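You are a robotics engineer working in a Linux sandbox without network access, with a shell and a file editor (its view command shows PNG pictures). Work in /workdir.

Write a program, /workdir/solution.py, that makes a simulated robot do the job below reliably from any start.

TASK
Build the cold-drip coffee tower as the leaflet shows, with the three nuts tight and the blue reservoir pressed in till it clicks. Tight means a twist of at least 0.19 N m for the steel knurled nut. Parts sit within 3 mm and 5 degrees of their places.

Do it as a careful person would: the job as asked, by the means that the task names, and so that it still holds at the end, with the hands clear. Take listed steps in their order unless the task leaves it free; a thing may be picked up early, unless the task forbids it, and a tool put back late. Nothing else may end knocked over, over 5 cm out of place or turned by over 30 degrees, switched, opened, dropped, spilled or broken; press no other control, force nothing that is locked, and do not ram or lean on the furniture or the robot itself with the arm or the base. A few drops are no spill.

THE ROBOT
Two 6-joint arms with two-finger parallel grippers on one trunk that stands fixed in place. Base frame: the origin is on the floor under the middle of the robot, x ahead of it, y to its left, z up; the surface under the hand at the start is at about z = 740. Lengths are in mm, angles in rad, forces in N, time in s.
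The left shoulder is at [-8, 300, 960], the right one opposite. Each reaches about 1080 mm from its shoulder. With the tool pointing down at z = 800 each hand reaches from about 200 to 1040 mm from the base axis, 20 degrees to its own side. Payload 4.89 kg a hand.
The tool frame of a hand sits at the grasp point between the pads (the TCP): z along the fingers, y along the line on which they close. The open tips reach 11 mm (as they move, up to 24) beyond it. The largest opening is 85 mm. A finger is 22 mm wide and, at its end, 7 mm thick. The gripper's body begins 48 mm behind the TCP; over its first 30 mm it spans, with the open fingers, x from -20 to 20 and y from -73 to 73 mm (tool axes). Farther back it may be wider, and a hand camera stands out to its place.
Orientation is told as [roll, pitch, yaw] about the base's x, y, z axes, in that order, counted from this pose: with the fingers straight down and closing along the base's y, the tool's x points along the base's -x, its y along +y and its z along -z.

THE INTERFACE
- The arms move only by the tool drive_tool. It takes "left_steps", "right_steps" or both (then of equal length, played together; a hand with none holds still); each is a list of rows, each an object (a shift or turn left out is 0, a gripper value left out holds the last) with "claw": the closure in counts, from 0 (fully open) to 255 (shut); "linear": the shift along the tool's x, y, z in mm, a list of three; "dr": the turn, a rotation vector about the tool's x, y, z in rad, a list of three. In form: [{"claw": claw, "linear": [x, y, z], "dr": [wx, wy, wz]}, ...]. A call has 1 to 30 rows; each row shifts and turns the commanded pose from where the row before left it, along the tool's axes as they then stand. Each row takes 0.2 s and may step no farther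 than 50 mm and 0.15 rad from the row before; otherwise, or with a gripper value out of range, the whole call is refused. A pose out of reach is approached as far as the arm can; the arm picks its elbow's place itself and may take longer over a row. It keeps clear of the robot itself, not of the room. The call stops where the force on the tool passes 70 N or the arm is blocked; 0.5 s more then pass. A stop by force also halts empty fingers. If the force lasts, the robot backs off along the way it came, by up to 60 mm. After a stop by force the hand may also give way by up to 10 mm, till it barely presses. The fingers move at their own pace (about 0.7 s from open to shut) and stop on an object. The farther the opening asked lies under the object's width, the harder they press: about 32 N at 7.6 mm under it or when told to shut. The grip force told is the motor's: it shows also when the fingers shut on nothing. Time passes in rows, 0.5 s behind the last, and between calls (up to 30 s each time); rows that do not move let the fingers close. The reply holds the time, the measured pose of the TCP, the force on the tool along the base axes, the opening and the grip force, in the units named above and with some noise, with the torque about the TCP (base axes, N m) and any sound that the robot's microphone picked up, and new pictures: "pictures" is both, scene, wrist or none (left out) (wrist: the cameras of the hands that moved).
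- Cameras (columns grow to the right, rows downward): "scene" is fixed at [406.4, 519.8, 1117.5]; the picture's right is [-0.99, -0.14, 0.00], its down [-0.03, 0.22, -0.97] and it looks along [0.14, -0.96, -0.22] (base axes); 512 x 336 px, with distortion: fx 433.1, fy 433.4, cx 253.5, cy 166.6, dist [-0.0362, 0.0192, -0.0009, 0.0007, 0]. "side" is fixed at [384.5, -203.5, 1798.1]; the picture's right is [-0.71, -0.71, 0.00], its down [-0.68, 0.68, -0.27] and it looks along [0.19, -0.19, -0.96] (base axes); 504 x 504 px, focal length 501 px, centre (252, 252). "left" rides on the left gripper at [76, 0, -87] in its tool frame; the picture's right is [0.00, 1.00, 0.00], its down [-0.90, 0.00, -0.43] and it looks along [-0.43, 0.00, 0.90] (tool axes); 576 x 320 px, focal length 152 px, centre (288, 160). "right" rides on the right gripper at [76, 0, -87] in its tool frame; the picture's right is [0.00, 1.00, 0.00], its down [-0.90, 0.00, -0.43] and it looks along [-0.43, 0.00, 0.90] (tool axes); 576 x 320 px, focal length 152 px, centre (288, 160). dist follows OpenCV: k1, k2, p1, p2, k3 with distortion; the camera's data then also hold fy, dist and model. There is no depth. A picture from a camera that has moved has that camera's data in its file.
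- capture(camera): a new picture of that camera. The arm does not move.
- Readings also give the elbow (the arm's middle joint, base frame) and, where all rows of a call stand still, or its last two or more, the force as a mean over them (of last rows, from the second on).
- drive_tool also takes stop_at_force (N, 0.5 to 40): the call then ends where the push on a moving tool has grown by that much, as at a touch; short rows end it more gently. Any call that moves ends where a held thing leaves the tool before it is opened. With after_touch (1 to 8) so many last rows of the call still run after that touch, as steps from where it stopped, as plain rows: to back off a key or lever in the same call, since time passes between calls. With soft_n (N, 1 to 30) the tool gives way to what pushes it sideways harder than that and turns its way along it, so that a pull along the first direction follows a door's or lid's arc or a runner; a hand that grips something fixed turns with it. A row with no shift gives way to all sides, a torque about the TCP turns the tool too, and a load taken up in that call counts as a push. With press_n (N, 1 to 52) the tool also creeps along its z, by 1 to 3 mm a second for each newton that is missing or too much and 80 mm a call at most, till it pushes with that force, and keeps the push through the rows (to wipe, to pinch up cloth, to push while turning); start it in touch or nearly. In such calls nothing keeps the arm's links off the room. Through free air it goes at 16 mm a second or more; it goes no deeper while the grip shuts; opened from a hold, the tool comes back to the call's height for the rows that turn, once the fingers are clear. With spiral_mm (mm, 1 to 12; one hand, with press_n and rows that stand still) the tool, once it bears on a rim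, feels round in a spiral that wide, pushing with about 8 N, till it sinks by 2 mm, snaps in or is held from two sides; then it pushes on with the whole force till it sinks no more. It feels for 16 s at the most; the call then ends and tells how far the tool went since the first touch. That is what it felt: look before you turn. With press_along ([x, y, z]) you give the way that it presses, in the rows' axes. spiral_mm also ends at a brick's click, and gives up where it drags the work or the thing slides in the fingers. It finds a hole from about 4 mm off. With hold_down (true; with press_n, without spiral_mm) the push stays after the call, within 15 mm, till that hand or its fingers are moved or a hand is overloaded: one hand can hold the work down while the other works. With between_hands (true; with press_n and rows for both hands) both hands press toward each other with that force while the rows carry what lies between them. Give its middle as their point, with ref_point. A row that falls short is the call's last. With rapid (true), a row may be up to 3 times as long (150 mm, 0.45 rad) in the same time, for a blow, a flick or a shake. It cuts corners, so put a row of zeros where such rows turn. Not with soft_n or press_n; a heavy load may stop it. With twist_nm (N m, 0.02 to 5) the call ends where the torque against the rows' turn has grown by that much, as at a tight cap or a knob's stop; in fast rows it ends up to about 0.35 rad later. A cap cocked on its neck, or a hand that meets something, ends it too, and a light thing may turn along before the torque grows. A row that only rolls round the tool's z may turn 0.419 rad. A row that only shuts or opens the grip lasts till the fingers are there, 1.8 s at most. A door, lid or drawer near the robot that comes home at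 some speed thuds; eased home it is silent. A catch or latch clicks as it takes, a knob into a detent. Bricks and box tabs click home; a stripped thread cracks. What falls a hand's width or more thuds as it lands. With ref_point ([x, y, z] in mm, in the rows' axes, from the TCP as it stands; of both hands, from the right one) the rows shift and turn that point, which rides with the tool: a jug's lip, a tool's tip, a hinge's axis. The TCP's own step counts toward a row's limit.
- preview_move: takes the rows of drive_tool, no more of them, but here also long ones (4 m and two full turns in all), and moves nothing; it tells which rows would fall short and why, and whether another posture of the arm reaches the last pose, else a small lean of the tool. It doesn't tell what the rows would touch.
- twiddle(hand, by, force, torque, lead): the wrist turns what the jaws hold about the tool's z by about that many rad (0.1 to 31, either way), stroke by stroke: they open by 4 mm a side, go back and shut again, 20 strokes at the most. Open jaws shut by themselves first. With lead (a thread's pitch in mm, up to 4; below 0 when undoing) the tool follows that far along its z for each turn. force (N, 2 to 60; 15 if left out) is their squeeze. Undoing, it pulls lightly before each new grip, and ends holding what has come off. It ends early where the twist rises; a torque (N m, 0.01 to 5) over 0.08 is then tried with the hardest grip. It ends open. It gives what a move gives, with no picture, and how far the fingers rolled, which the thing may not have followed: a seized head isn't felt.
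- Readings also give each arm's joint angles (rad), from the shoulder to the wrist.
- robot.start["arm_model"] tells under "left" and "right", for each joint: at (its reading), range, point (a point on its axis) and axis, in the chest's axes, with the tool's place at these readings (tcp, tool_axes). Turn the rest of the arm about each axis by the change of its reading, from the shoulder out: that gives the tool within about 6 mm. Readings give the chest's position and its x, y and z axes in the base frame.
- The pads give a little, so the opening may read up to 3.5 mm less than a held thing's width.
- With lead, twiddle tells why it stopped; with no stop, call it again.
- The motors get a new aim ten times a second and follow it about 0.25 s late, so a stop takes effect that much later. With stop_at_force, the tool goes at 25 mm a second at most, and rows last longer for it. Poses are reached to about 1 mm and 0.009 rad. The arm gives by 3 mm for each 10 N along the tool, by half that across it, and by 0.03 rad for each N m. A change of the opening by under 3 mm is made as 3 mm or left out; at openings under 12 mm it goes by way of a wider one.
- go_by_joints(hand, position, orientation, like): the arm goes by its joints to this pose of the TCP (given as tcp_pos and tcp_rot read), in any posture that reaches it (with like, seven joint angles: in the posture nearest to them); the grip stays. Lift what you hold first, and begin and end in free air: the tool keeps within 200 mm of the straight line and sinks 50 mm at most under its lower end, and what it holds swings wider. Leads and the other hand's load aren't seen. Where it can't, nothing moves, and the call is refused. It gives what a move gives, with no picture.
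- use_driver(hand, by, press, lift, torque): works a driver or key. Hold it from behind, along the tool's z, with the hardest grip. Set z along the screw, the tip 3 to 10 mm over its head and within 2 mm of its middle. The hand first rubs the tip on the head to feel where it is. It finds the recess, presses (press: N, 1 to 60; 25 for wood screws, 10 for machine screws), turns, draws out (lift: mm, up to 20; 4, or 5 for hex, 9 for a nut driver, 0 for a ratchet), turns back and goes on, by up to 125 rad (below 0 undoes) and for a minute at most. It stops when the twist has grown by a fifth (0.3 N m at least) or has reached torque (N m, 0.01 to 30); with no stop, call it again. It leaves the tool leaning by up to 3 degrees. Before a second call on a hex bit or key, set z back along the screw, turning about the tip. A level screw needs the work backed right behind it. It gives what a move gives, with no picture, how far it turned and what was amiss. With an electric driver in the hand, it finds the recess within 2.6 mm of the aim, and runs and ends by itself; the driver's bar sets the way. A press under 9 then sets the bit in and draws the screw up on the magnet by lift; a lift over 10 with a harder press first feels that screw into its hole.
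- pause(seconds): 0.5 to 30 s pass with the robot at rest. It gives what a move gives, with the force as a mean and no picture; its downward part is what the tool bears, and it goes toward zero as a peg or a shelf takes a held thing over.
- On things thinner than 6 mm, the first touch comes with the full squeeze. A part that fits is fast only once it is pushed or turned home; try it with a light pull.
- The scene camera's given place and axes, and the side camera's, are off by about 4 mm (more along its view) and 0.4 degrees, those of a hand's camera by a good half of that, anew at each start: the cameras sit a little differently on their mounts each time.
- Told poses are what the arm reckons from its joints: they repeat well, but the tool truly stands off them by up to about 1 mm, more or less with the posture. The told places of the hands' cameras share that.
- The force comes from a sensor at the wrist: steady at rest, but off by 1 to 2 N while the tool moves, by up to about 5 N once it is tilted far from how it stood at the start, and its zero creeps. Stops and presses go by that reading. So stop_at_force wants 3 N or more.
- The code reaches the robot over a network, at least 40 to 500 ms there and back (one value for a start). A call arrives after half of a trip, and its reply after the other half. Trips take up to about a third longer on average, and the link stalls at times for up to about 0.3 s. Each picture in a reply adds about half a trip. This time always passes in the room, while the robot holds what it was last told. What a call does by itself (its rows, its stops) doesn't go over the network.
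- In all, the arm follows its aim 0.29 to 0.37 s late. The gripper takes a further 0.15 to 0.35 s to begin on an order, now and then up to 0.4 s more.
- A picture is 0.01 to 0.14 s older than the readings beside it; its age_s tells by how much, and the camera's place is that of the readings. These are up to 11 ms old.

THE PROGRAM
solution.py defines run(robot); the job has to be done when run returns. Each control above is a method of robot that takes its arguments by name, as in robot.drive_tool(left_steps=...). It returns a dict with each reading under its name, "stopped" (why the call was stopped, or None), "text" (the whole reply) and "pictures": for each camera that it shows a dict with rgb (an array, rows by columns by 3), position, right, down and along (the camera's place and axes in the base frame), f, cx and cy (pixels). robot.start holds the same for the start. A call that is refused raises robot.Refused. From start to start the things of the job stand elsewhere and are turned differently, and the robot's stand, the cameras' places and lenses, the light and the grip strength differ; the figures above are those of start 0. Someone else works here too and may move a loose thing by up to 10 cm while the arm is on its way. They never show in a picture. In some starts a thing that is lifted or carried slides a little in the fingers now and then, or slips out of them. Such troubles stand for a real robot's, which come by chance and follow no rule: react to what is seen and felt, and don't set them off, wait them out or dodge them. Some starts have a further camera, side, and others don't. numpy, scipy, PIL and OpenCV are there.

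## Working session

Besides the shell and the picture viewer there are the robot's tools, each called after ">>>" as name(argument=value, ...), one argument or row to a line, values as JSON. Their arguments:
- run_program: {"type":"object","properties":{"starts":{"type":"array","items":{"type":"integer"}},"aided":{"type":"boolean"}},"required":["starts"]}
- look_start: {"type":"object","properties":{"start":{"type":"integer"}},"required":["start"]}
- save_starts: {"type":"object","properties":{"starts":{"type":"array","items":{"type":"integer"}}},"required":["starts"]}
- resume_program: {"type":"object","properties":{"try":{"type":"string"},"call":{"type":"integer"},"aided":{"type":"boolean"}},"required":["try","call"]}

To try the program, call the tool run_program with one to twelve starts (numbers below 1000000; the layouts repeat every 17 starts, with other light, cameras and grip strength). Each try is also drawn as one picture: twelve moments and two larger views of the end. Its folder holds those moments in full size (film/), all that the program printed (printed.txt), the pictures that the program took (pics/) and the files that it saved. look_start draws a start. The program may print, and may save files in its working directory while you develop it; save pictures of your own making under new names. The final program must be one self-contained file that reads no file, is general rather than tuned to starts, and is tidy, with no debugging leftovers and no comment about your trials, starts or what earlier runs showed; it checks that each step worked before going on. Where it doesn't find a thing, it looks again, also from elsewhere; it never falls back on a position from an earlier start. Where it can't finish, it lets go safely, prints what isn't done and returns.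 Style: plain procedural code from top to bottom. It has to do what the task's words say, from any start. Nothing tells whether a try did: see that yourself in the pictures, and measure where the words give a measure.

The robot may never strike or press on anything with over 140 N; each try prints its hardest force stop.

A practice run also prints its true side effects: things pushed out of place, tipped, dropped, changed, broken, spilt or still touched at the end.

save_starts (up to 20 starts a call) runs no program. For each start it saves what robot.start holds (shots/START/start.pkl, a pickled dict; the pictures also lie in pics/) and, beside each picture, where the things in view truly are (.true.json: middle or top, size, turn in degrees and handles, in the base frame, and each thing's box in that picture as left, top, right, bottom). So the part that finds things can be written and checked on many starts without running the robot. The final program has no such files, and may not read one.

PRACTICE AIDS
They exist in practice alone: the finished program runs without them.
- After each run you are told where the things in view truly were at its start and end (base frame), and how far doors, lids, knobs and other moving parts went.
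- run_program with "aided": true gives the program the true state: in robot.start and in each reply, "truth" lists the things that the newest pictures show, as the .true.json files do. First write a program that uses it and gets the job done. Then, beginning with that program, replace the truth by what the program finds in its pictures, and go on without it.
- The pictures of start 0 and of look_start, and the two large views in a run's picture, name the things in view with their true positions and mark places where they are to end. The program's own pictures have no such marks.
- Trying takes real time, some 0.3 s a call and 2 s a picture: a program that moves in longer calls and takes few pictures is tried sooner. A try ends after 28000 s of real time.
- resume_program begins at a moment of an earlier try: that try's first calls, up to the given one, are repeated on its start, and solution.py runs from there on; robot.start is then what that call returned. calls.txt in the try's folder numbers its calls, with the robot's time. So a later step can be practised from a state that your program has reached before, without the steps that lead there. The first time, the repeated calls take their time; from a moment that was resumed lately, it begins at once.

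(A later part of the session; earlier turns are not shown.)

```bash
cd /workdir && ls && wc -l src/*.py && cat mk && cat src/00_head.py src/05_parts.py src/10_arm.py
```

```text
__pycache__
ba.pkl
ba.py
base.py
cal.py
col.py
cols.pkl
data
dev_geo.py
dev_hooks.py
dev_main.py
dev_prev.py
dims.py
fake.py
fing.pkl
fing.py
fitcol.py
geo.py
kin.py
label.py
labels.pkl
lg
lib.py
mk
par.sh
pics
plotc.py
rp.py
runs
sc.py
shots
showf.py
solution.py
src
start0
tfake.py
tfind.py
tinh.py
towers.pkl
towers.py
tplan.py
tr.py
v
viz.py
   87 src/00_head.py
  126 src/05_parts.py
  129 src/10_arm.py
   78 src/20_move.py
   56 src/25_route.py
  172 src/30_see.py
  286 src/35_find.py
   83 src/40_world.py
  174 src/45_look.py
  111 src/50_plan.py
  212 src/60_act.py
  174 src/70_run.py
 1688 total
#!/bin/bash
# usage: ./mk [dev_main.py] -> solution.py (with dev lines); ./mk final -> clean
cd /workdir; cat src/*.py dev_hooks.py > lib.py
if [ "$1" = final ]; then cat src/*.py | grep -v '  # dev$' > solution.py
elif [ -n "$1" ]; then cat lib.py "$1" > solution.py; else cp lib.py solution.py; fi
python3 -m py_compile solution.py
"""Builds the cold-drip coffee tower with the right arm, guided by its wrist camera and force sensor."""
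from functools import lru_cache
from itertools import product

import cv2
import numpy as np
from scipy.ndimage import gaussian_filter, map_coordinates
from scipy.optimize import least_squares
from scipy.sparse.csgraph import dijkstra
from scipy.spatial import ConvexHull
from scipy.spatial.transform import Rotation

UP = np.array([0.0, 0.0, 1.0])
TABLE = 740.0
POINTING_DOWN = np.diag([-1.0, 1.0, -1.0])


class Trouble(Exception):
    """A step did not work out."""


# ---------------------------------------------------------------- frames

def frame(position=(0, 0, 0), axes=None):
    result = np.eye(4)
    result[:3, 3] = position
    if axes is not None:
        result[:3, :3] = axes
    return result


def turn(vector):
    return Rotation.from_rotvec(vector).as_matrix()


def turn_vector(axes):
    return Rotation.from_matrix(axes).as_rotvec()


def unit(vector):
    return vector / np.maximum(np.linalg.norm(vector, axis=-1, keepdims=True), 1e-9)


def carry(pose, points):
    """Takes points from a pose's own frame to the outer frame."""
    return np.asarray(points, float) @ pose[:3, :3].T + pose[:3, 3]


def shifted(pose, shift):
    return frame(pose[:3, 3] + shift, pose[:3, :3])


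def spun(pose, degrees):
    """The pose turned about its own z."""
    return pose @ frame(axes=turn(np.radians(degrees) * UP))


def tool_axes(yaw, lean):
    """Fingers down and turned by yaw; a positive lean (degrees) lowers the camera's side."""
    return turn(np.radians(yaw) * UP) @ turn([0, -np.radians(lean), 0]) @ POINTING_DOWN


def axes_along(axis):
    """The least turn that takes z to this axis."""
    cross = np.cross(UP, unit(axis))
    if np.linalg.norm(cross) < 1e-6:
        return np.eye(3) if axis[2] > 0 else np.diag([1.0, -1.0, -1.0])
    return turn(unit(cross) * np.arctan2(np.linalg.norm(cross), unit(axis)[2]))


def between(start, end, share):
    return frame(start[:3, 3] + share * (end[:3, 3] - start[:3, 3]),
                 start[:3, :3] @ turn(share * turn_vector(start[:3, :3].T @ end[:3, :3])))


def apart(one, other):
    """Distance in mm and angle in rad between two poses."""
    return np.linalg.norm(one[:3, 3] - other[:3, 3]), np.linalg.norm(turn_vector(one[:3, :3].T @ other[:3, :3]))


def line(start, end, step=12.0, angle=0.08):
    """Poses along the straight way from start to end, without the start."""
    distance, rotation = apart(start, end)
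    count = int(np.ceil(max(distance / step, rotation / angle, 1e-6)))
    return [between(start, end, (k + 1) / count) for k in range(count)]


# ---------------------------------------------------------------- the kit

# Turned parts, the right way up: their steps (radius, from, to) and the mouths of their bores (radius, height).
STEPS = {
    "carafe": [(28, 0, 72)],
    "sleeve": [(8, 0, 84)],
    "cylinder": [(11.5, 0, 16), (25, 16, 62)],
    "filter": [(20.3, 0, 6), (2.7, 6, 25), (5.8, 25, 35)],
    "spreader": [(20, 0, 6), (26, 6, 18)],
    "nut": [(8, 0, 9), (12.2, 9, 19)],
    "dripper": [(3, 0, 9), (11.5, 9, 22), (17, 22, 42)],
    "reservoir": [(8, 0, 12), (28, 12, 78)],
    "cover": [(22, 0, 6), (29, 6, 12), (8, 12, 28)]}
MOUTHS = {"carafe": [(25, 72)], "sleeve": [(5.2, 0), (5.2, 84)], "cylinder": [(22, 62)], "spreader": [(21, 18)],
          "nut": [(4.1, 0), (4.1, 19)], "dripper": [(8.8, 42)], "reservoir": [(25, 78)]}
SPIGOTS = {"cylinder": 16, "dripper": 22, "reservoir": 12}
ROD_CIRCLE, ROD_TOP, BASE_TOP = 56.0, 226.5, 20.2
ARMS = [spun(frame(), angle) @ frame([ROD_CIRCLE, 0, 0]) for angle in (0, 120, 240)]
BAR_HOLES = [frame([x, 0, 0]) for x in (-85, 0, 85)]
RACK_PEGS = [frame([x, y, 0]) for x in (-47, 0, 47) for y in (-27.5, 27.5)]
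KIT = ["bar", "rack", "carafe", "cylinder", "filter", "spreader", "dripper", "reservoir", "cover"] \
    + 6 * ["sleeve"] + 2 * ["plate"] + 3 * ["nut"]


def block(pose, half_sizes):
    return {"round": False, "pose": pose, "half": np.array(half_sizes, float)}


def drum(pose, radius, low, high, bore=-np.inf):
    return {"round": True, "pose": pose @ frame([0, 0, (low + high) / 2]), "bore": bore,
            "half": np.array([radius, radius, (high - low) / 2])}


SOLIDS = {kind: [drum(frame(), *step) for step in steps] for kind, steps in STEPS.items()}
SOLIDS["plate"] = [drum(frame(), 31.3, 0, 12)] + [drum(arm, 13.4, 0, 12) for arm in ARMS] \
    + [block(arm @ frame([-16, 0, 6]), (16, 13.4, 6)) for arm in ARMS]
SOLIDS["tower"] = [drum(frame(), 74.9, 0, BASE_TOP)] + [drum(arm, 4, BASE_TOP, ROD_TOP) for arm in ARMS]
SOLIDS["bar"] = [block(frame([0, 0, 13]), (112.5, 24, 13))]
SOLIDS["rack"] = [block(frame([0, 0, 6]), (62.3, 42.3, 6))]
HOLES = {kind: [(frame([0, 0, height]), radius) for radius, height in MOUTHS.get(kind, [])] for kind in SOLIDS}
HOLES["plate"] = [(shifted(place, height * UP), radius) for height in (0, 12)
                  for place, radius in [(frame(), 12.7)] + [(arm, 4.7) for arm in ARMS]]
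HOLES["tower"] = [(frame(BASE_TOP * UP), 29.3)]
HOLES["bar"] = [(shifted(hole, 26 * UP), radius) for hole, radius in zip(BAR_HOLES, (12.5, 8.8, 12.5))]


def solids_at(kind, pose):
    return [dict(solid, pose=pose @ solid["pose"]) for solid in SOLIDS[kind]]


def distance_to(solid, points):
    local = np.abs((points - solid["pose"][:3, 3]) @ solid["pose"][:3, :3])
    if solid["round"]:
        radial = np.hypot(local[..., 0], local[..., 1])
        over = np.stack([np.maximum(radial - solid["half"][1], solid["bore"] - radial), local[..., 2] - solid["half"][2]], -1)
    else:
        over = local - solid["half"]
    return np.linalg.norm(np.maximum(over, 0), axis=-1) + np.minimum(over.max(-1), 0)


def first_hit(solid, eye, points, grown=0.0):
    """At which share of the way from the eye to each point the solid begins; infinite where it is missed."""
    axes, half = solid["pose"][:3, :3], solid["half"] + grown
    start, way = (eye - solid["pose"][:3, 3]) @ axes, (points - eye) @ axes + 1e-9
    near, far = (-np.sign(way) * half - start) / way, (np.sign(way) * half - start) / way
    if solid["round"]:
        square = (way[..., :2] ** 2).sum(-1)
        middle = -(way[..., :2] @ start[:2]) / square
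        spread = middle ** 2 - (start[:2] @ start[:2] - half[0] ** 2) / square
        spread = np.where(spread > 0, np.sqrt(np.abs(spread)), -1.0)
        near[..., :2], far[..., :2] = (middle - spread)[..., None], (middle + spread)[..., None]
    near, far = near.max(-1), far.min(-1)
    return np.where((near < far) & (far > 0), near, np.inf)


def ring(radius, spacing=3.0):
    """Unit vectors round a circle of this radius."""
    angles = np.linspace(0, 2 * np.pi, int(np.clip(2 * np.pi * radius / spacing, 12, 72)), endpoint=False)
    return np.c_[np.cos(angles), np.sin(angles), 0 * angles]


def creases(kind):
    """Points on the sharp edges of a kind of thing, each with the edge's direction and the way out of the thing."""
    rows = []
    for solid in SOLIDS[kind]:
        length, width, height = solid["half"]
        if solid["round"]:
            out = ring(length)
            rim = out * length
        else:
            sides = [([x, sign * width, 0], [0, sign, 0]) for sign in (-1, 1) for x in np.arange(2 - length, length, 4)] \
                + [([sign * length, y, 0], [sign, 0, 0]) for sign in (-1, 1) for y in np.arange(2 - width, width, 4)]
            rim, out = np.array(sides, float).transpose(1, 0, 2)
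        for sign in (-1, 1):
            beside = carry(solid["pose"], rim + 0.5 * out + sign * (height - 0.5) * UP)
            bare = np.min([distance_to(other, beside) for other in SOLIDS[kind]], 0) > 0.1
            ways = out @ solid["pose"][:3, :3].T
            rows.append(np.stack([carry(solid["pose"], rim + sign * height * UP), np.cross(UP, ways), ways], 1)[bare])
    for place, radius in HOLES[kind]:
        out = ring(radius, 2.0)
        rows.append(np.stack([place[:3, 3] + radius * out, np.cross(UP, out), -out], 1))
    return np.concatenate(rows)


CREASES = {kind: creases(kind) for kind in SOLIDS}


def outline(kind, pose, eye):
    """The edge points of a thing that face the eye, with their directions and ways out."""
    rows, local_eye = [CREASES[kind]], carry(np.linalg.inv(pose), eye)
    for solid in SOLIDS[kind]:
        radius, _, height = solid["half"]
        toward = (local_eye - solid["pose"][:3, 3]) * [1, 1, 0]
        share = radius / max(np.linalg.norm(toward), 1e-6)
        if solid["round"] and share < 0.9 and kind != "plate":
            levels = np.linspace(1.5 - height, height - 1.5, int(min(2 * height / 3 + 1, 36)))[:, None]
            for sign in (-1, 1):
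                out = share * unit(toward) + sign * np.sqrt(1 - share ** 2) * np.cross(UP, unit(toward))
                points = solid["pose"][:3, 3] + radius * out + levels * UP
                rows.append(np.stack([points, 0 * points + UP, 0 * points + out], 1))
    rows = np.concatenate(rows)
    seen = np.min([first_hit(solid, local_eye, rows[:, 0], -0.25) for solid in SOLIDS[kind]], 0) >= 1
    rows = rows[seen] @ pose[:3, :3].T
    return rows[:, 0] + pose[:3, 3], rows[:, 1], rows[:, 2]


# ---------------------------------------------------------------- the arm's shape and reach

SHOULDER = np.array([60.0, -420.0, 960.0])
UPPER_ARM, FOREARM, WRIST_SIDE, WRIST_LINK, HAND = 425.0, 392.0, 134.0, 100.0, 242.0
JOINT_LOW = np.array([-2.6, -1.5, 0.3, -1.05, 0.25, -2.98])
JOINT_HIGH = np.array([1.5, 1.85, 2.72, 4.6, 2.53, 2.98])


def joints_for(poses):
    """The right arm's six joint angles for each tool pose; NaN where it is out of reach."""
    poses = np.reshape(poses, (-1, 4, 4))
    x, z = poses[:, :3, 0], poses[:, :3, 2]
    wrist = poses[:, :3, 3] - HAND * z - SHOULDER
    with np.errstate(invalid="ignore"):
        pan = np.arctan2(wrist[:, 1], wrist[:, 0]) - np.arcsin(WRIST_SIDE / np.hypot(wrist[:, 0], wrist[:, 1]))
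        out = np.stack([np.cos(pan), np.sin(pan), 0 * pan], 1)
        side = np.cross(UP, out)
        link = unit(np.cross(z, side))
        end = wrist - WRIST_LINK * link
        reach, height = (end * out).sum(1), end[:, 2]
        elbow = np.arccos((reach ** 2 + height ** 2 - UPPER_ARM ** 2 - FOREARM ** 2) / (2 * UPPER_ARM * FOREARM))
        lift = np.arctan2(reach, height) - np.arctan2(FOREARM * np.sin(elbow), UPPER_ARM + FOREARM * np.cos(elbow))
        pitch = lift + elbow - np.arctan2(-link[:, 2], (link * out).sum(1))
        swing = np.arccos((z * side).sum(1))
        roll = np.arctan2((x * np.cross(link, z)).sum(1), -(x * link).sum(1))
        joints = np.stack([pan, lift, elbow, pitch, swing, roll], 1)
        good = ((joints >= JOINT_LOW) & (joints <= JOINT_HIGH)).all(1) & ((wrist * out).sum(1) > 90) & (reach > 60)
    joints[~good] = np.nan
    return joints


def arm_points(joints):
    """Elbow, forearm's end, the wrist's two bends, the arm's sideways axis and the tool poses for rows of angles."""
    pan, lift, elbow, pitch, swing, roll = np.reshape(joints, (-1, 6)).T[:, :, None]
    out = np.concatenate([np.cos(pan), np.sin(pan), 0 * pan], 1)
    side = np.cross(UP, out)
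    bend = SHOULDER + 7 * side + UPPER_ARM * (np.sin(lift) * out + np.cos(lift) * UP)
    end = bend + FOREARM * (np.sin(lift + elbow) * out + np.cos(lift + elbow) * UP)
    link = np.cos(lift + elbow - pitch) * out - np.sin(lift + elbow - pitch) * UP
    knuckle = end + (WRIST_SIDE - 7) * side
    wrist = knuckle + WRIST_LINK * link
    z = np.sin(swing) * np.cross(side, link) + np.cos(swing) * side
    x = -np.cos(roll) * link + np.sin(roll) * np.cross(link, z)
    poses = np.tile(np.eye(4), (len(x), 1, 1))
    poses[:, :3] = np.stack([x, np.cross(z, x), z, wrist + HAND * z], 2)
    return bend, end, knuckle, wrist, side, poses


def arm_balls(joints):
    """Balls (x, y, z, radius) that cover the arm's links with a margin."""
    bend, end, knuckle, wrist, side, poses = arm_points(joints)
    link, z = unit(wrist - knuckle), poses[:, :3, 2]
    rods = [(bend, bend + 140 * side, 72, 3), (bend, end, 52, 12), (end - 20 * side, knuckle, 52, 6),
            (knuckle - 10 * link, wrist + 10 * link, 52, 5), (wrist - 20 * z, wrist + 60 * z, 48, 4)]
    balls = [np.c_[a + share * (b - a), np.full(len(a), radius)]
             for a, b, radius, count in rods for share in np.linspace(0, 1, count)]
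    return np.stack(balls, 1)


def finger_tip(opening):
    """How far the finger tips reach beyond the TCP."""
    return np.sqrt(57.15 ** 2 - (opening / 2 - 5.5) ** 2) - 32.9


def box_balls(low, high, radius, step):
    """Balls along the faces of a box, inside it."""
    ticks = [np.linspace(a + radius, b - radius, int(np.ceil(max(b - a - 2 * radius, 0) / step)) + 1)
             for a, b in zip(low, high)]
    grid = np.stack(np.meshgrid(*ticks, indexing="ij"), -1).reshape(-1, 3)
    grid = grid[((grid == grid.min(0)) | (grid == grid.max(0))).any(1)]
    return np.c_[grid, np.full(len(grid), radius)]


def link_balls(start, end, half_width):
    """Balls for a flat finger link that runs between two (y, z) points."""
    count = int(np.hypot(*np.subtract(end, start)) / 6) + 2
    return np.array([[x, y, z, 7.0] for y, z in np.linspace(start, end, count) for x in (6 - half_width, half_width - 6)])


@lru_cache(maxsize=64)
def hand_balls(opening):
    """Balls that cover the gripper and its camera, in the tool frame."""
    pad, tip = opening / 2, finger_tip(opening)
    crank = 0.8 * (1 - opening / 85) - 0.12
    knuckle, heel = (pad + 7.7, tip - 47), (pad + 28, tip - 53)
    crank_end = (31 + 32 * np.cos(crank), -86 + 32 * np.sin(crank))
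    finger = np.concatenate([
        box_balls((-11, pad, tip - 37.5), (11, pad + 7.4, tip), 1.0, 5.5),
        box_balls((-8, pad + 7.5, tip - 44), (8, pad + 13.5, tip - 4.5), 3.0, 6),
        link_balls(knuckle, heel, 14), link_balls(heel, crank_end, 14), link_balls(crank_end, (31, -86), 8),
        link_balls(knuckle, (13.2, -80), 17), link_balls((13.2, -72), (13.2, -80), 20),
        link_balls((0, -56), (15, -56), 12), link_balls((15, -56), (36, -85), 12)])
    camera = box_balls((-15, -15, -15), (15, 15, 15), 4.0, 8)
    camera[:, :3] = camera[:, :3] @ turn([0, -0.444, 0]).T + [82.5, 0, -101]
    ring = [[31 * np.cos(a), 31 * np.sin(a), z, 9.0] for a in np.linspace(0, 2 * np.pi, 20, False) for z in (-110, -122)]
    trunk = [[0, 0, z, 41.0] for z in (-142, -155, -170)] + [[0, 0, -69, 20.0], [0, 0, -90, 27.0], [0, 0, -115, 36.0]]
    stalk = [[x, 0, -147 + 0.47 * x, 8.0] for x in (42, 50, 58, 66)]
    return np.concatenate([finger, finger * [1, -1, 1, 1], camera, ring, trunk, stalk,
                           box_balls((-55, -18, -126), (-29, 18, -86), 3.0, 7)])


def clearance(poses, balls, solids, enough=25.0):
    """For each tool pose, the least room between the solids and the arm with these balls on its tool."""
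    poses = np.reshape(poses, (-1, 4, 4))
    joints = joints_for(poses)
    good = ~np.isnan(joints[:, 0])
    result = np.full(len(poses), -99.0)
    if not good.any():
        return result
    poses = poses[good]
    hand = balls[:, :3] @ poses[:, :3, :3].transpose(0, 2, 1) + poses[:, None, :3, 3]
    arm = arm_balls(joints[good])
    radii = np.tile(np.r_[balls[:, 3], arm[0, :, 3]], len(poses))
    centres = np.concatenate([hand, arm[..., :3]], 1).reshape(-1, 3)
    lows, highs = (np.ascontiguousarray(centres.T + sign * (radii + enough), np.float32) for sign in (-1, 1))
    lowest_corner, highest_corner = lows.min(1), highs.max(1)
    gaps = np.full(len(radii), enough)
    for solid in solids:
        extent = np.abs(solid["pose"][:3, :3]) @ solid["half"]
        low, high = solid["pose"][:3, 3] - extent, solid["pose"][:3, 3] + extent
        if (low < highest_corner).all() and (high > lowest_corner).all():
            near = np.nonzero(((lows < np.float32(high)[:, None]) & (highs > np.float32(low)[:, None])).all(0))[0]
            if len(near):
                gaps[near] = np.minimum(gaps[near], distance_to(solid, centres[near]) - radii[near])
    room = gaps.reshape(len(poses), -1).min(1)
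    result[good] = room
    return result
```

```bash
cd /workdir && cat src/20_move.py src/25_route.py src/30_see.py
```

```text
# ---------------------------------------------------------------- moving

def tool_pose(reply, hand="right"):
    return frame(reply[hand + "_tcp_pos"],
                 Rotation.from_euler("xyz", reply[hand + "_tcp_rot"]).as_matrix() @ POINTING_DOWN)


def here(job):
    return tool_pose(job["reply"])


def force(job):
    return np.array(job["reply"].get("right_mean force", job["reply"]["right_force"]), float)


def gap(job):
    return job["reply"]["right_finger_gap"]


def claw_for(opening):
    return int(np.clip(round(255 * (1 - opening / 85)), 0, 255))


def rows_through(start, poses):
    rows = []
    for pose in poses:
        step = np.linalg.inv(start) @ pose
        rows.append({"linear": step[:3, 3].tolist(), "dr": turn_vector(step[:3, :3]).tolist()})
        start = pose
    return rows


def drive(job, rows, **options):
    """Plays rows on the right arm, in as many calls as they need, and tells why they were stopped, if they were."""
    for first in range(0, len(rows), 30):
        last = first + 30 >= len(rows)
        chosen = {name: value for name, value in options.items() if last or name != "pictures"}
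        job["reply"] = job["robot"].drive_tool(right_steps=rows[first:first + 30], **chosen)
        if job["reply"]["stopped"]:
            break
    return job["reply"]["stopped"]


def follow(job, poses, rest=0, **options):
    """Goes through the poses in free air."""
    stopped = drive(job, rows_through(here(job), poses) + [{}] * rest, **options)
    if stopped:
        raise Trouble(stopped)


def move(job, goal, step=45.0, rest=0, **options):
    follow(job, line(here(job), goal, step, 0.14), rest, **options)


def settle(job, goal, within=0.4):
    """Corrects what is left over between the measured pose and the goal."""
    for _ in range(3):
        distance, angle = apart(here(job), goal)
        if distance < within and angle < within / 80:
            break
        move(job, goal, 10, rest=1)


def set_opening(job, opening):
    drive(job, [{"claw": claw_for(opening)}])


def joint_line(start, end):
    """Poses, a row apart, along which all joints turn evenly from start to end."""
    first, last = joints_for([start, end])
    if np.isnan(first + last).any():
        return None
    fine = arm_points(np.linspace(first, last, 21))[-1]
    steps = np.array([apart(a, b) for a, b in zip(fine, fine[1:])])
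    count = int(np.ceil(20 * max((steps / [42, 0.135]).max(), 1e-6)))
    return list(arm_points(np.linspace(first, last, count + 1))[-1][1:-1]) + [end]


def finely(start, poses):
    """The same way with poses close enough together for a check of clearance."""
    return [between(a, b, share) for a, b in zip([start] + poses, poses) for share in (1 / 3, 2 / 3, 1)]


def find_route(start, goal, balls, solids, room=12.0):
    """The shortest clear way over a net of stopovers; its links are checked only when they are wanted."""
    end_rooms = np.minimum(clearance([start, goal], balls, solids, room) - 0.5, room)
    stops = [shifted(end, height * UP - back * end[:3, 2]) for end in (start, goal)
             for height, back in ((30, 0), (70, 0), (0, 50), (130, 0), (70, 70), (220, 0), (320, 0))]
    random = np.random.default_rng(0)
    for count in (12, 60, 200):
        for _ in range(count):
            middle = between(start, goal, random.uniform(0, 1))
            axes = middle[:3, :3] @ turn(random.normal(0, 0.35, 3))
            stops.append(frame(middle[:3, 3] + random.normal([0, 40, 130], 80),
                               axes if random.uniform() < 0.6 else tool_axes(random.uniform(-120, 120), 0)))
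        nodes = [start, goal] + [pose for pose, free in zip(stops, clearance(stops, balls, solids)) if free > room + 2]
        angles, places = joints_for(nodes), np.array(nodes)[:, :3, 3]
        if np.isnan(angles).any():
            return None
        cost = np.linalg.norm(places[:, None] - places, axis=2) + 150 * np.abs(angles[:, None] - angles).max(2) + 30
        links = {}
        for _ in range(3 * count + 40):
            before = dijkstra(cost, indices=0, return_predecessors=True)[1]
            if before[1] < 0:
                break
            chain = [1]
            while chain[0] != 0:
                chain.insert(0, before[chain[0]])
            for a, b in zip(chain, chain[1:]):
                if (a, b) not in links:
                    way = joint_line(nodes[a], nodes[b])
                    fine = finely(nodes[a], way)
                    wanted = np.full(len(fine), room)
                    for end in {a, b} & {0, 1}:
                        away = np.array([np.dot(apart(pose, nodes[end]), [1, 100]) for pose in fine])
                        wanted = np.minimum(wanted, end_rooms[end] + 0.15 * np.maximum(away - 10, 0))
                    if (clearance(fine, balls, solids, room + 1) < wanted).any():
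                        cost[a, b] = cost[b, a] = 0
                        break
                    links[a, b] = way
            else:
                return [links[link] for link in zip(chain, chain[1:])]
    return None


def travel(job, goal, rest=0, **options):
    """Goes to the goal round everything that is known to stand in the way."""
    legs = find_route(here(job), goal, carried_balls(job), solids_of(job))
    if legs is None:
        raise Trouble("no clear way")
    poses = [pose for leg in legs for pose in leg + leg[-1:]]
    follow(job, poses[:-1], rest, **options)


# ---------------------------------------------------------------- pictures

CAMERA = frame([75.75, 0, -87.1], np.array([[0, -0.9029, -0.4298], [1, 0, 0], [0, -0.4298, 0.9029]]))
# Edges of one open finger in the tool frame; they show how the camera really sits on its mount.
FINGER_EDGES = np.array([
    [-10.98, 42.63, 5.12, -10.99, 42.6, -23.32], [7.56, 42.63, 10.5, -2.41, 42.55, 10.51],
    [9.55, 14.59, -48.52, 9.45, 9.29, -48.47], [13.56, 30.9, -47.43, 13.54, 21.9, -57.98],
    [17.61, 30.31, -66.42, 16.98, 39.16, -56.14], [-11.13, 61.29, -42.07, -13.68, 61.04, -56.12],
    [11.62, 70.99, -64.24, 11.81, 73.43, -43.65], [7.02, 66.78, -33.76, 6.81, 62.68, -32.06],
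    [7.02, 55.71, -21.23, 6.78, 55.9, -12.2]]).reshape(-1, 2, 3)
BLUR_BIAS = 0.25  # pixels by which blur may make a thing look wider or slimmer all round


def project(view, points):
    """Columns and rows of points in a view; points behind the camera land far outside."""
    local = (points - view["pose"][:3, 3]) @ view["pose"][:3, :3]
    return np.where(local[..., 2:] > 5, view["f"] * local[..., :2] / np.maximum(local[..., 2:], 5), 1e4) + view["middle"]


def sample(image, pixels, how=cv2.INTER_LINEAR):
    """The image at these (column, row) places; zero outside."""
    flat = pixels.reshape(-1, 2).astype(np.float32)
    padded = np.resize(flat, ((len(flat) // 256 + 1) * 256, 2)).reshape(-1, 256, 2)
    values = cv2.remap(image, padded, None, how).reshape((-1,) + image.shape[2:])
    return values[:len(flat)].reshape(pixels.shape[:-1] + image.shape[2:])


def lens_of(picture):
    return {"f": picture["f"], "middle": np.array([picture["cx"], picture["cy"]]) - 0.5}


def find_mount(pictures):
    """The camera's true pose on the tool, from where the open fingers show in its pictures."""
    grey = gaussian_filter(np.mean([picture["rgb"].mean(2) for picture in pictures], 0), 0.7)
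    ends = np.concatenate([FINGER_EDGES, (FINGER_EDGES * [1, -1, 1])[:, ::-1]])
    points = ends[:, :1] + np.linspace(0, 1, 7)[:, None] * (ends[:, 1:] - ends[:, :1])

    def mount(error):
        return frame(CAMERA[:3, 3] + error[:3], CAMERA[:3, :3] @ turn(error[3:6] / 1000))

    def expected(error):
        pixels = project(dict(lens_of(pictures[0]), pose=mount(error)), points)
        return pixels, unit(pixels[:, -1:] - pixels[:, :1])[..., ::-1] * [-1, 1]

    def misfit(error, found):
        pixels, normals = expected(error)
        return np.r_[(((found - pixels) * normals).sum(-1) - error[6]).ravel() / 0.25, error / [2, 2, 2, 3, 3, 3, 0.3]]

    error = np.zeros(7)
    for reach in (12, 4, 2):
        pixels, normals = expected(error)
        offsets = np.arange(-reach, reach + 0.01, 0.1)
        across = pixels[:, :, None] + normals[:, :, None] * offsets[:, None]
        rise = np.gradient(map_coordinates(grey, [across[..., 1], across[..., 0]], mode="nearest"), axis=-1)
        found = pixels + normals * offsets[rise.argmax(-1)][..., None]
        error = least_squares(misfit, error, loss="soft_l1", args=(found,)).x
    return mount(error)


def make_view(picture, mount, opening):
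    """A picture with the camera's true pose and a mask of what the gripper leaves open."""
    told = frame(picture["position"], np.stack([picture["right"], picture["down"], picture["along"]], 1))
    view = dict(lens_of(picture), pose=mount, rgb=cv2.GaussianBlur(picture["rgb"].astype(np.float32), (0, 0), 0.6))
    view["open"] = np.zeros(picture["rgb"].shape[:2], np.uint8)
    view["open"][3:-3, 3:-3] = 1
    balls = hand_balls(round(min(opening, 85)))
    depths = (balls[:, :3] - mount[:3, 3]) @ mount[:3, 2]
    for pixel, radius, depth in zip(project(view, balls[:, :3]), balls[:, 3], depths):
        if depth > radius + 12:
            size = view["f"] * (radius + 3) / depth
            cv2.circle(view["open"], tuple(np.round(pixel).astype(int).tolist()), int(size + 1), 0, -1)
    view["free"] = view["open"]
    view["pose"] = told @ np.linalg.inv(CAMERA) @ mount
    return view


def in_sight(view, points, screens):
    """Which points the view shows, past the gripper and these solids."""
    shown = sample(view["open"], project(view, points), cv2.INTER_NEAREST) > 0
    if shown.any():
        eye, middle = view["pose"][:3, 3], points[shown].mean(0)
        size = np.linalg.norm(points[shown] - middle, axis=1).max()
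        for solid in screens:
            toward = solid["pose"][:3, 3] - eye
            foot = np.clip(toward @ (middle - eye) / np.sum((middle - eye) ** 2), 0, 1) * (middle - eye)
            if np.linalg.norm(toward - foot) < size + np.linalg.norm(solid["half"]):
                shown &= first_hit(solid, eye, points, -0.3) >= 1
    return shown


def edges_across(view, pixels, normals, reach):
    """Offsets (in pixels) and strengths of the edges met along the normals; a change of hue outweighs a shadow."""
    offsets = np.arange(-reach - 1, reach + 1.01, 0.5)
    colours = sample(view["rgb"], pixels[:, None] + offsets[:, None] * normals[:, None], cv2.INTER_CUBIC)
    change, level = colours[:, 2:] - colours[:, :-2], colours[:, 1:-1] + 4
    brighter = (change * unit(level)).sum(-1)
    size = np.sqrt(np.maximum(16 * (change ** 2).sum(-1) - 15 * brighter ** 2, 0))
    before, peak, after = size[:, :-2], size[:, 1:-1], size[:, 2:]
    found = (peak > before) & (peak >= after)
    nudge = np.where(found, 0.25 * (before - after) / np.minimum(before + after - 2 * peak, -1e-6), 0)
    contrast = peak / (np.linalg.norm(level[:, 1:-1], axis=-1) + 40)
    return offsets[2:-2] + nudge, found * contrast ** 2 / (contrast ** 2 + 0.07 ** 2)


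def border_across(view, material, pixels, normals, reach):
    """Where, along outward normals, a material ends, judged by how much of it lies on them."""
    across = pixels[:, None] + np.arange(0.5 - reach, reach)[:, None] * normals[:, None]
    free = sample(view["free"], across, cv2.INTER_NEAREST)
    filled = np.minimum(1.5 * sample(view["shows"][material], across), 1)
    return ((filled - 0.5) * free).sum(1, keepdims=True), free.mean(1, keepdims=True) ** 4


def on_silhouette(kind, pose, eye, points, ways):
    """For edge points, the points just beside them as the eye sees it, and whether those are off the thing."""
    beside = points + 3.0 * unit(ways - unit(points - eye) * (ways * unit(points - eye)).sum(1, keepdims=True))
    return beside, np.isinf(np.min([first_hit(solid, eye, beside, 1.5) for solid in solids_at(kind, pose)], 0))


def evidence_for(views, members, screens, reach, material):
    """For the members' edge points in all views: the edges found near them and how a shift or turn would move them."""
    rows = []
    for view, (kind, pose) in product(views, members):
        eye = view["pose"][:3, 3]
        points, directions, ways = outline(kind, pose, eye)
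        shown = in_sight(view, points, screens)
        if material:
            shown &= on_silhouette(kind, pose, eye, points, ways)[1]
        if shown.sum() >= 8:
            points = points[shown]
            pixels = project(view, points)
            normals = unit(project(view, points + 0.1 * directions[shown]) - pixels)[:, ::-1] * [-1, 1]
            pull = np.einsum("nij,nj->ni", project(view, points[:, None] + 0.1 * np.eye(3)) - pixels[:, None], normals) / 0.1
            sign = np.where((pull * ways[shown]).sum(1, keepdims=True) < 0, -1, 1)
            normals, pull = sign * normals, sign * pull
            found = border_across(view, material, pixels, normals, reach) if material \
                else edges_across(view, pixels, normals, reach)
            rows.append(found + (np.c_[pull, np.cross(points - middle_of(*members[0]), pull)],))
    return [np.concatenate(column) for column in zip(*rows)]


def fit(views, kind, pose, freedom, screens=(), reaches=(5, 3, 2), material=None, company=()):
    """Moves a thing till its edges lie on those in the pictures, and tells how well they do, from 0 to 1.

    Each row of freedom is a shift and a turn by which the thing may well be off. With a material, its patches
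    are matched instead, which is rougher but works from farther off. Things in its company move with it."""
    score, total, start = 0.0, np.zeros(len(freedom) + 1), np.linalg.inv(pose)
    for reach in reaches:
        others = [(thing["kind"], pose @ start @ thing["pose"]) for thing in company]
        own = [solid for member in [(kind, pose)] + others for solid in solids_at(*member)] if company else []
        evidence = evidence_for(views, [(kind, pose)] + others, list(screens) + own, reach, material)
        if not evidence:
            return pose, 0.0
        offsets, strengths, pulls = evidence
        pulls, step = np.c_[pulls @ freedom.T, np.full(len(pulls), BLUR_BIAS)], np.zeros(len(total))
        offsets = offsets - BLUR_BIAS * total[-1]
        for width in [reach] if material else np.geomspace(reach / 2, max(reach / 5, 0.5), 6):
            weights = strengths * np.exp(-0.5 * ((offsets - (pulls @ step)[:, None]) / width) ** 2)
            weights /= weights.sum(1, keepdims=True) + 0.3
            trust = (4.0 if material else 0.25) / width ** 2
            step = np.linalg.solve(trust * pulls.T * weights.sum(1) @ pulls + np.eye(len(step)),
                                   trust * pulls.T @ (weights * offsets).sum(1) - total)
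        total += step
        motion, middle = step[:-1] @ freedom, middle_of(kind, pose)
        pose = frame(middle + motion[:3], turn(motion[3:])) @ shifted(pose, -middle)
        score = (strengths * np.exp(-0.5 * ((offsets - (pulls @ step)[:, None]) / 0.6) ** 2)).max(1).mean()
    return pose, score


SLIDING = np.diag([5.0, 5, 0, 0, 0, 0.1])[[0, 1, 5]]
TUMBLING = np.diag([5.0, 5, 5, 0.15, 0.15, 0.15])
```

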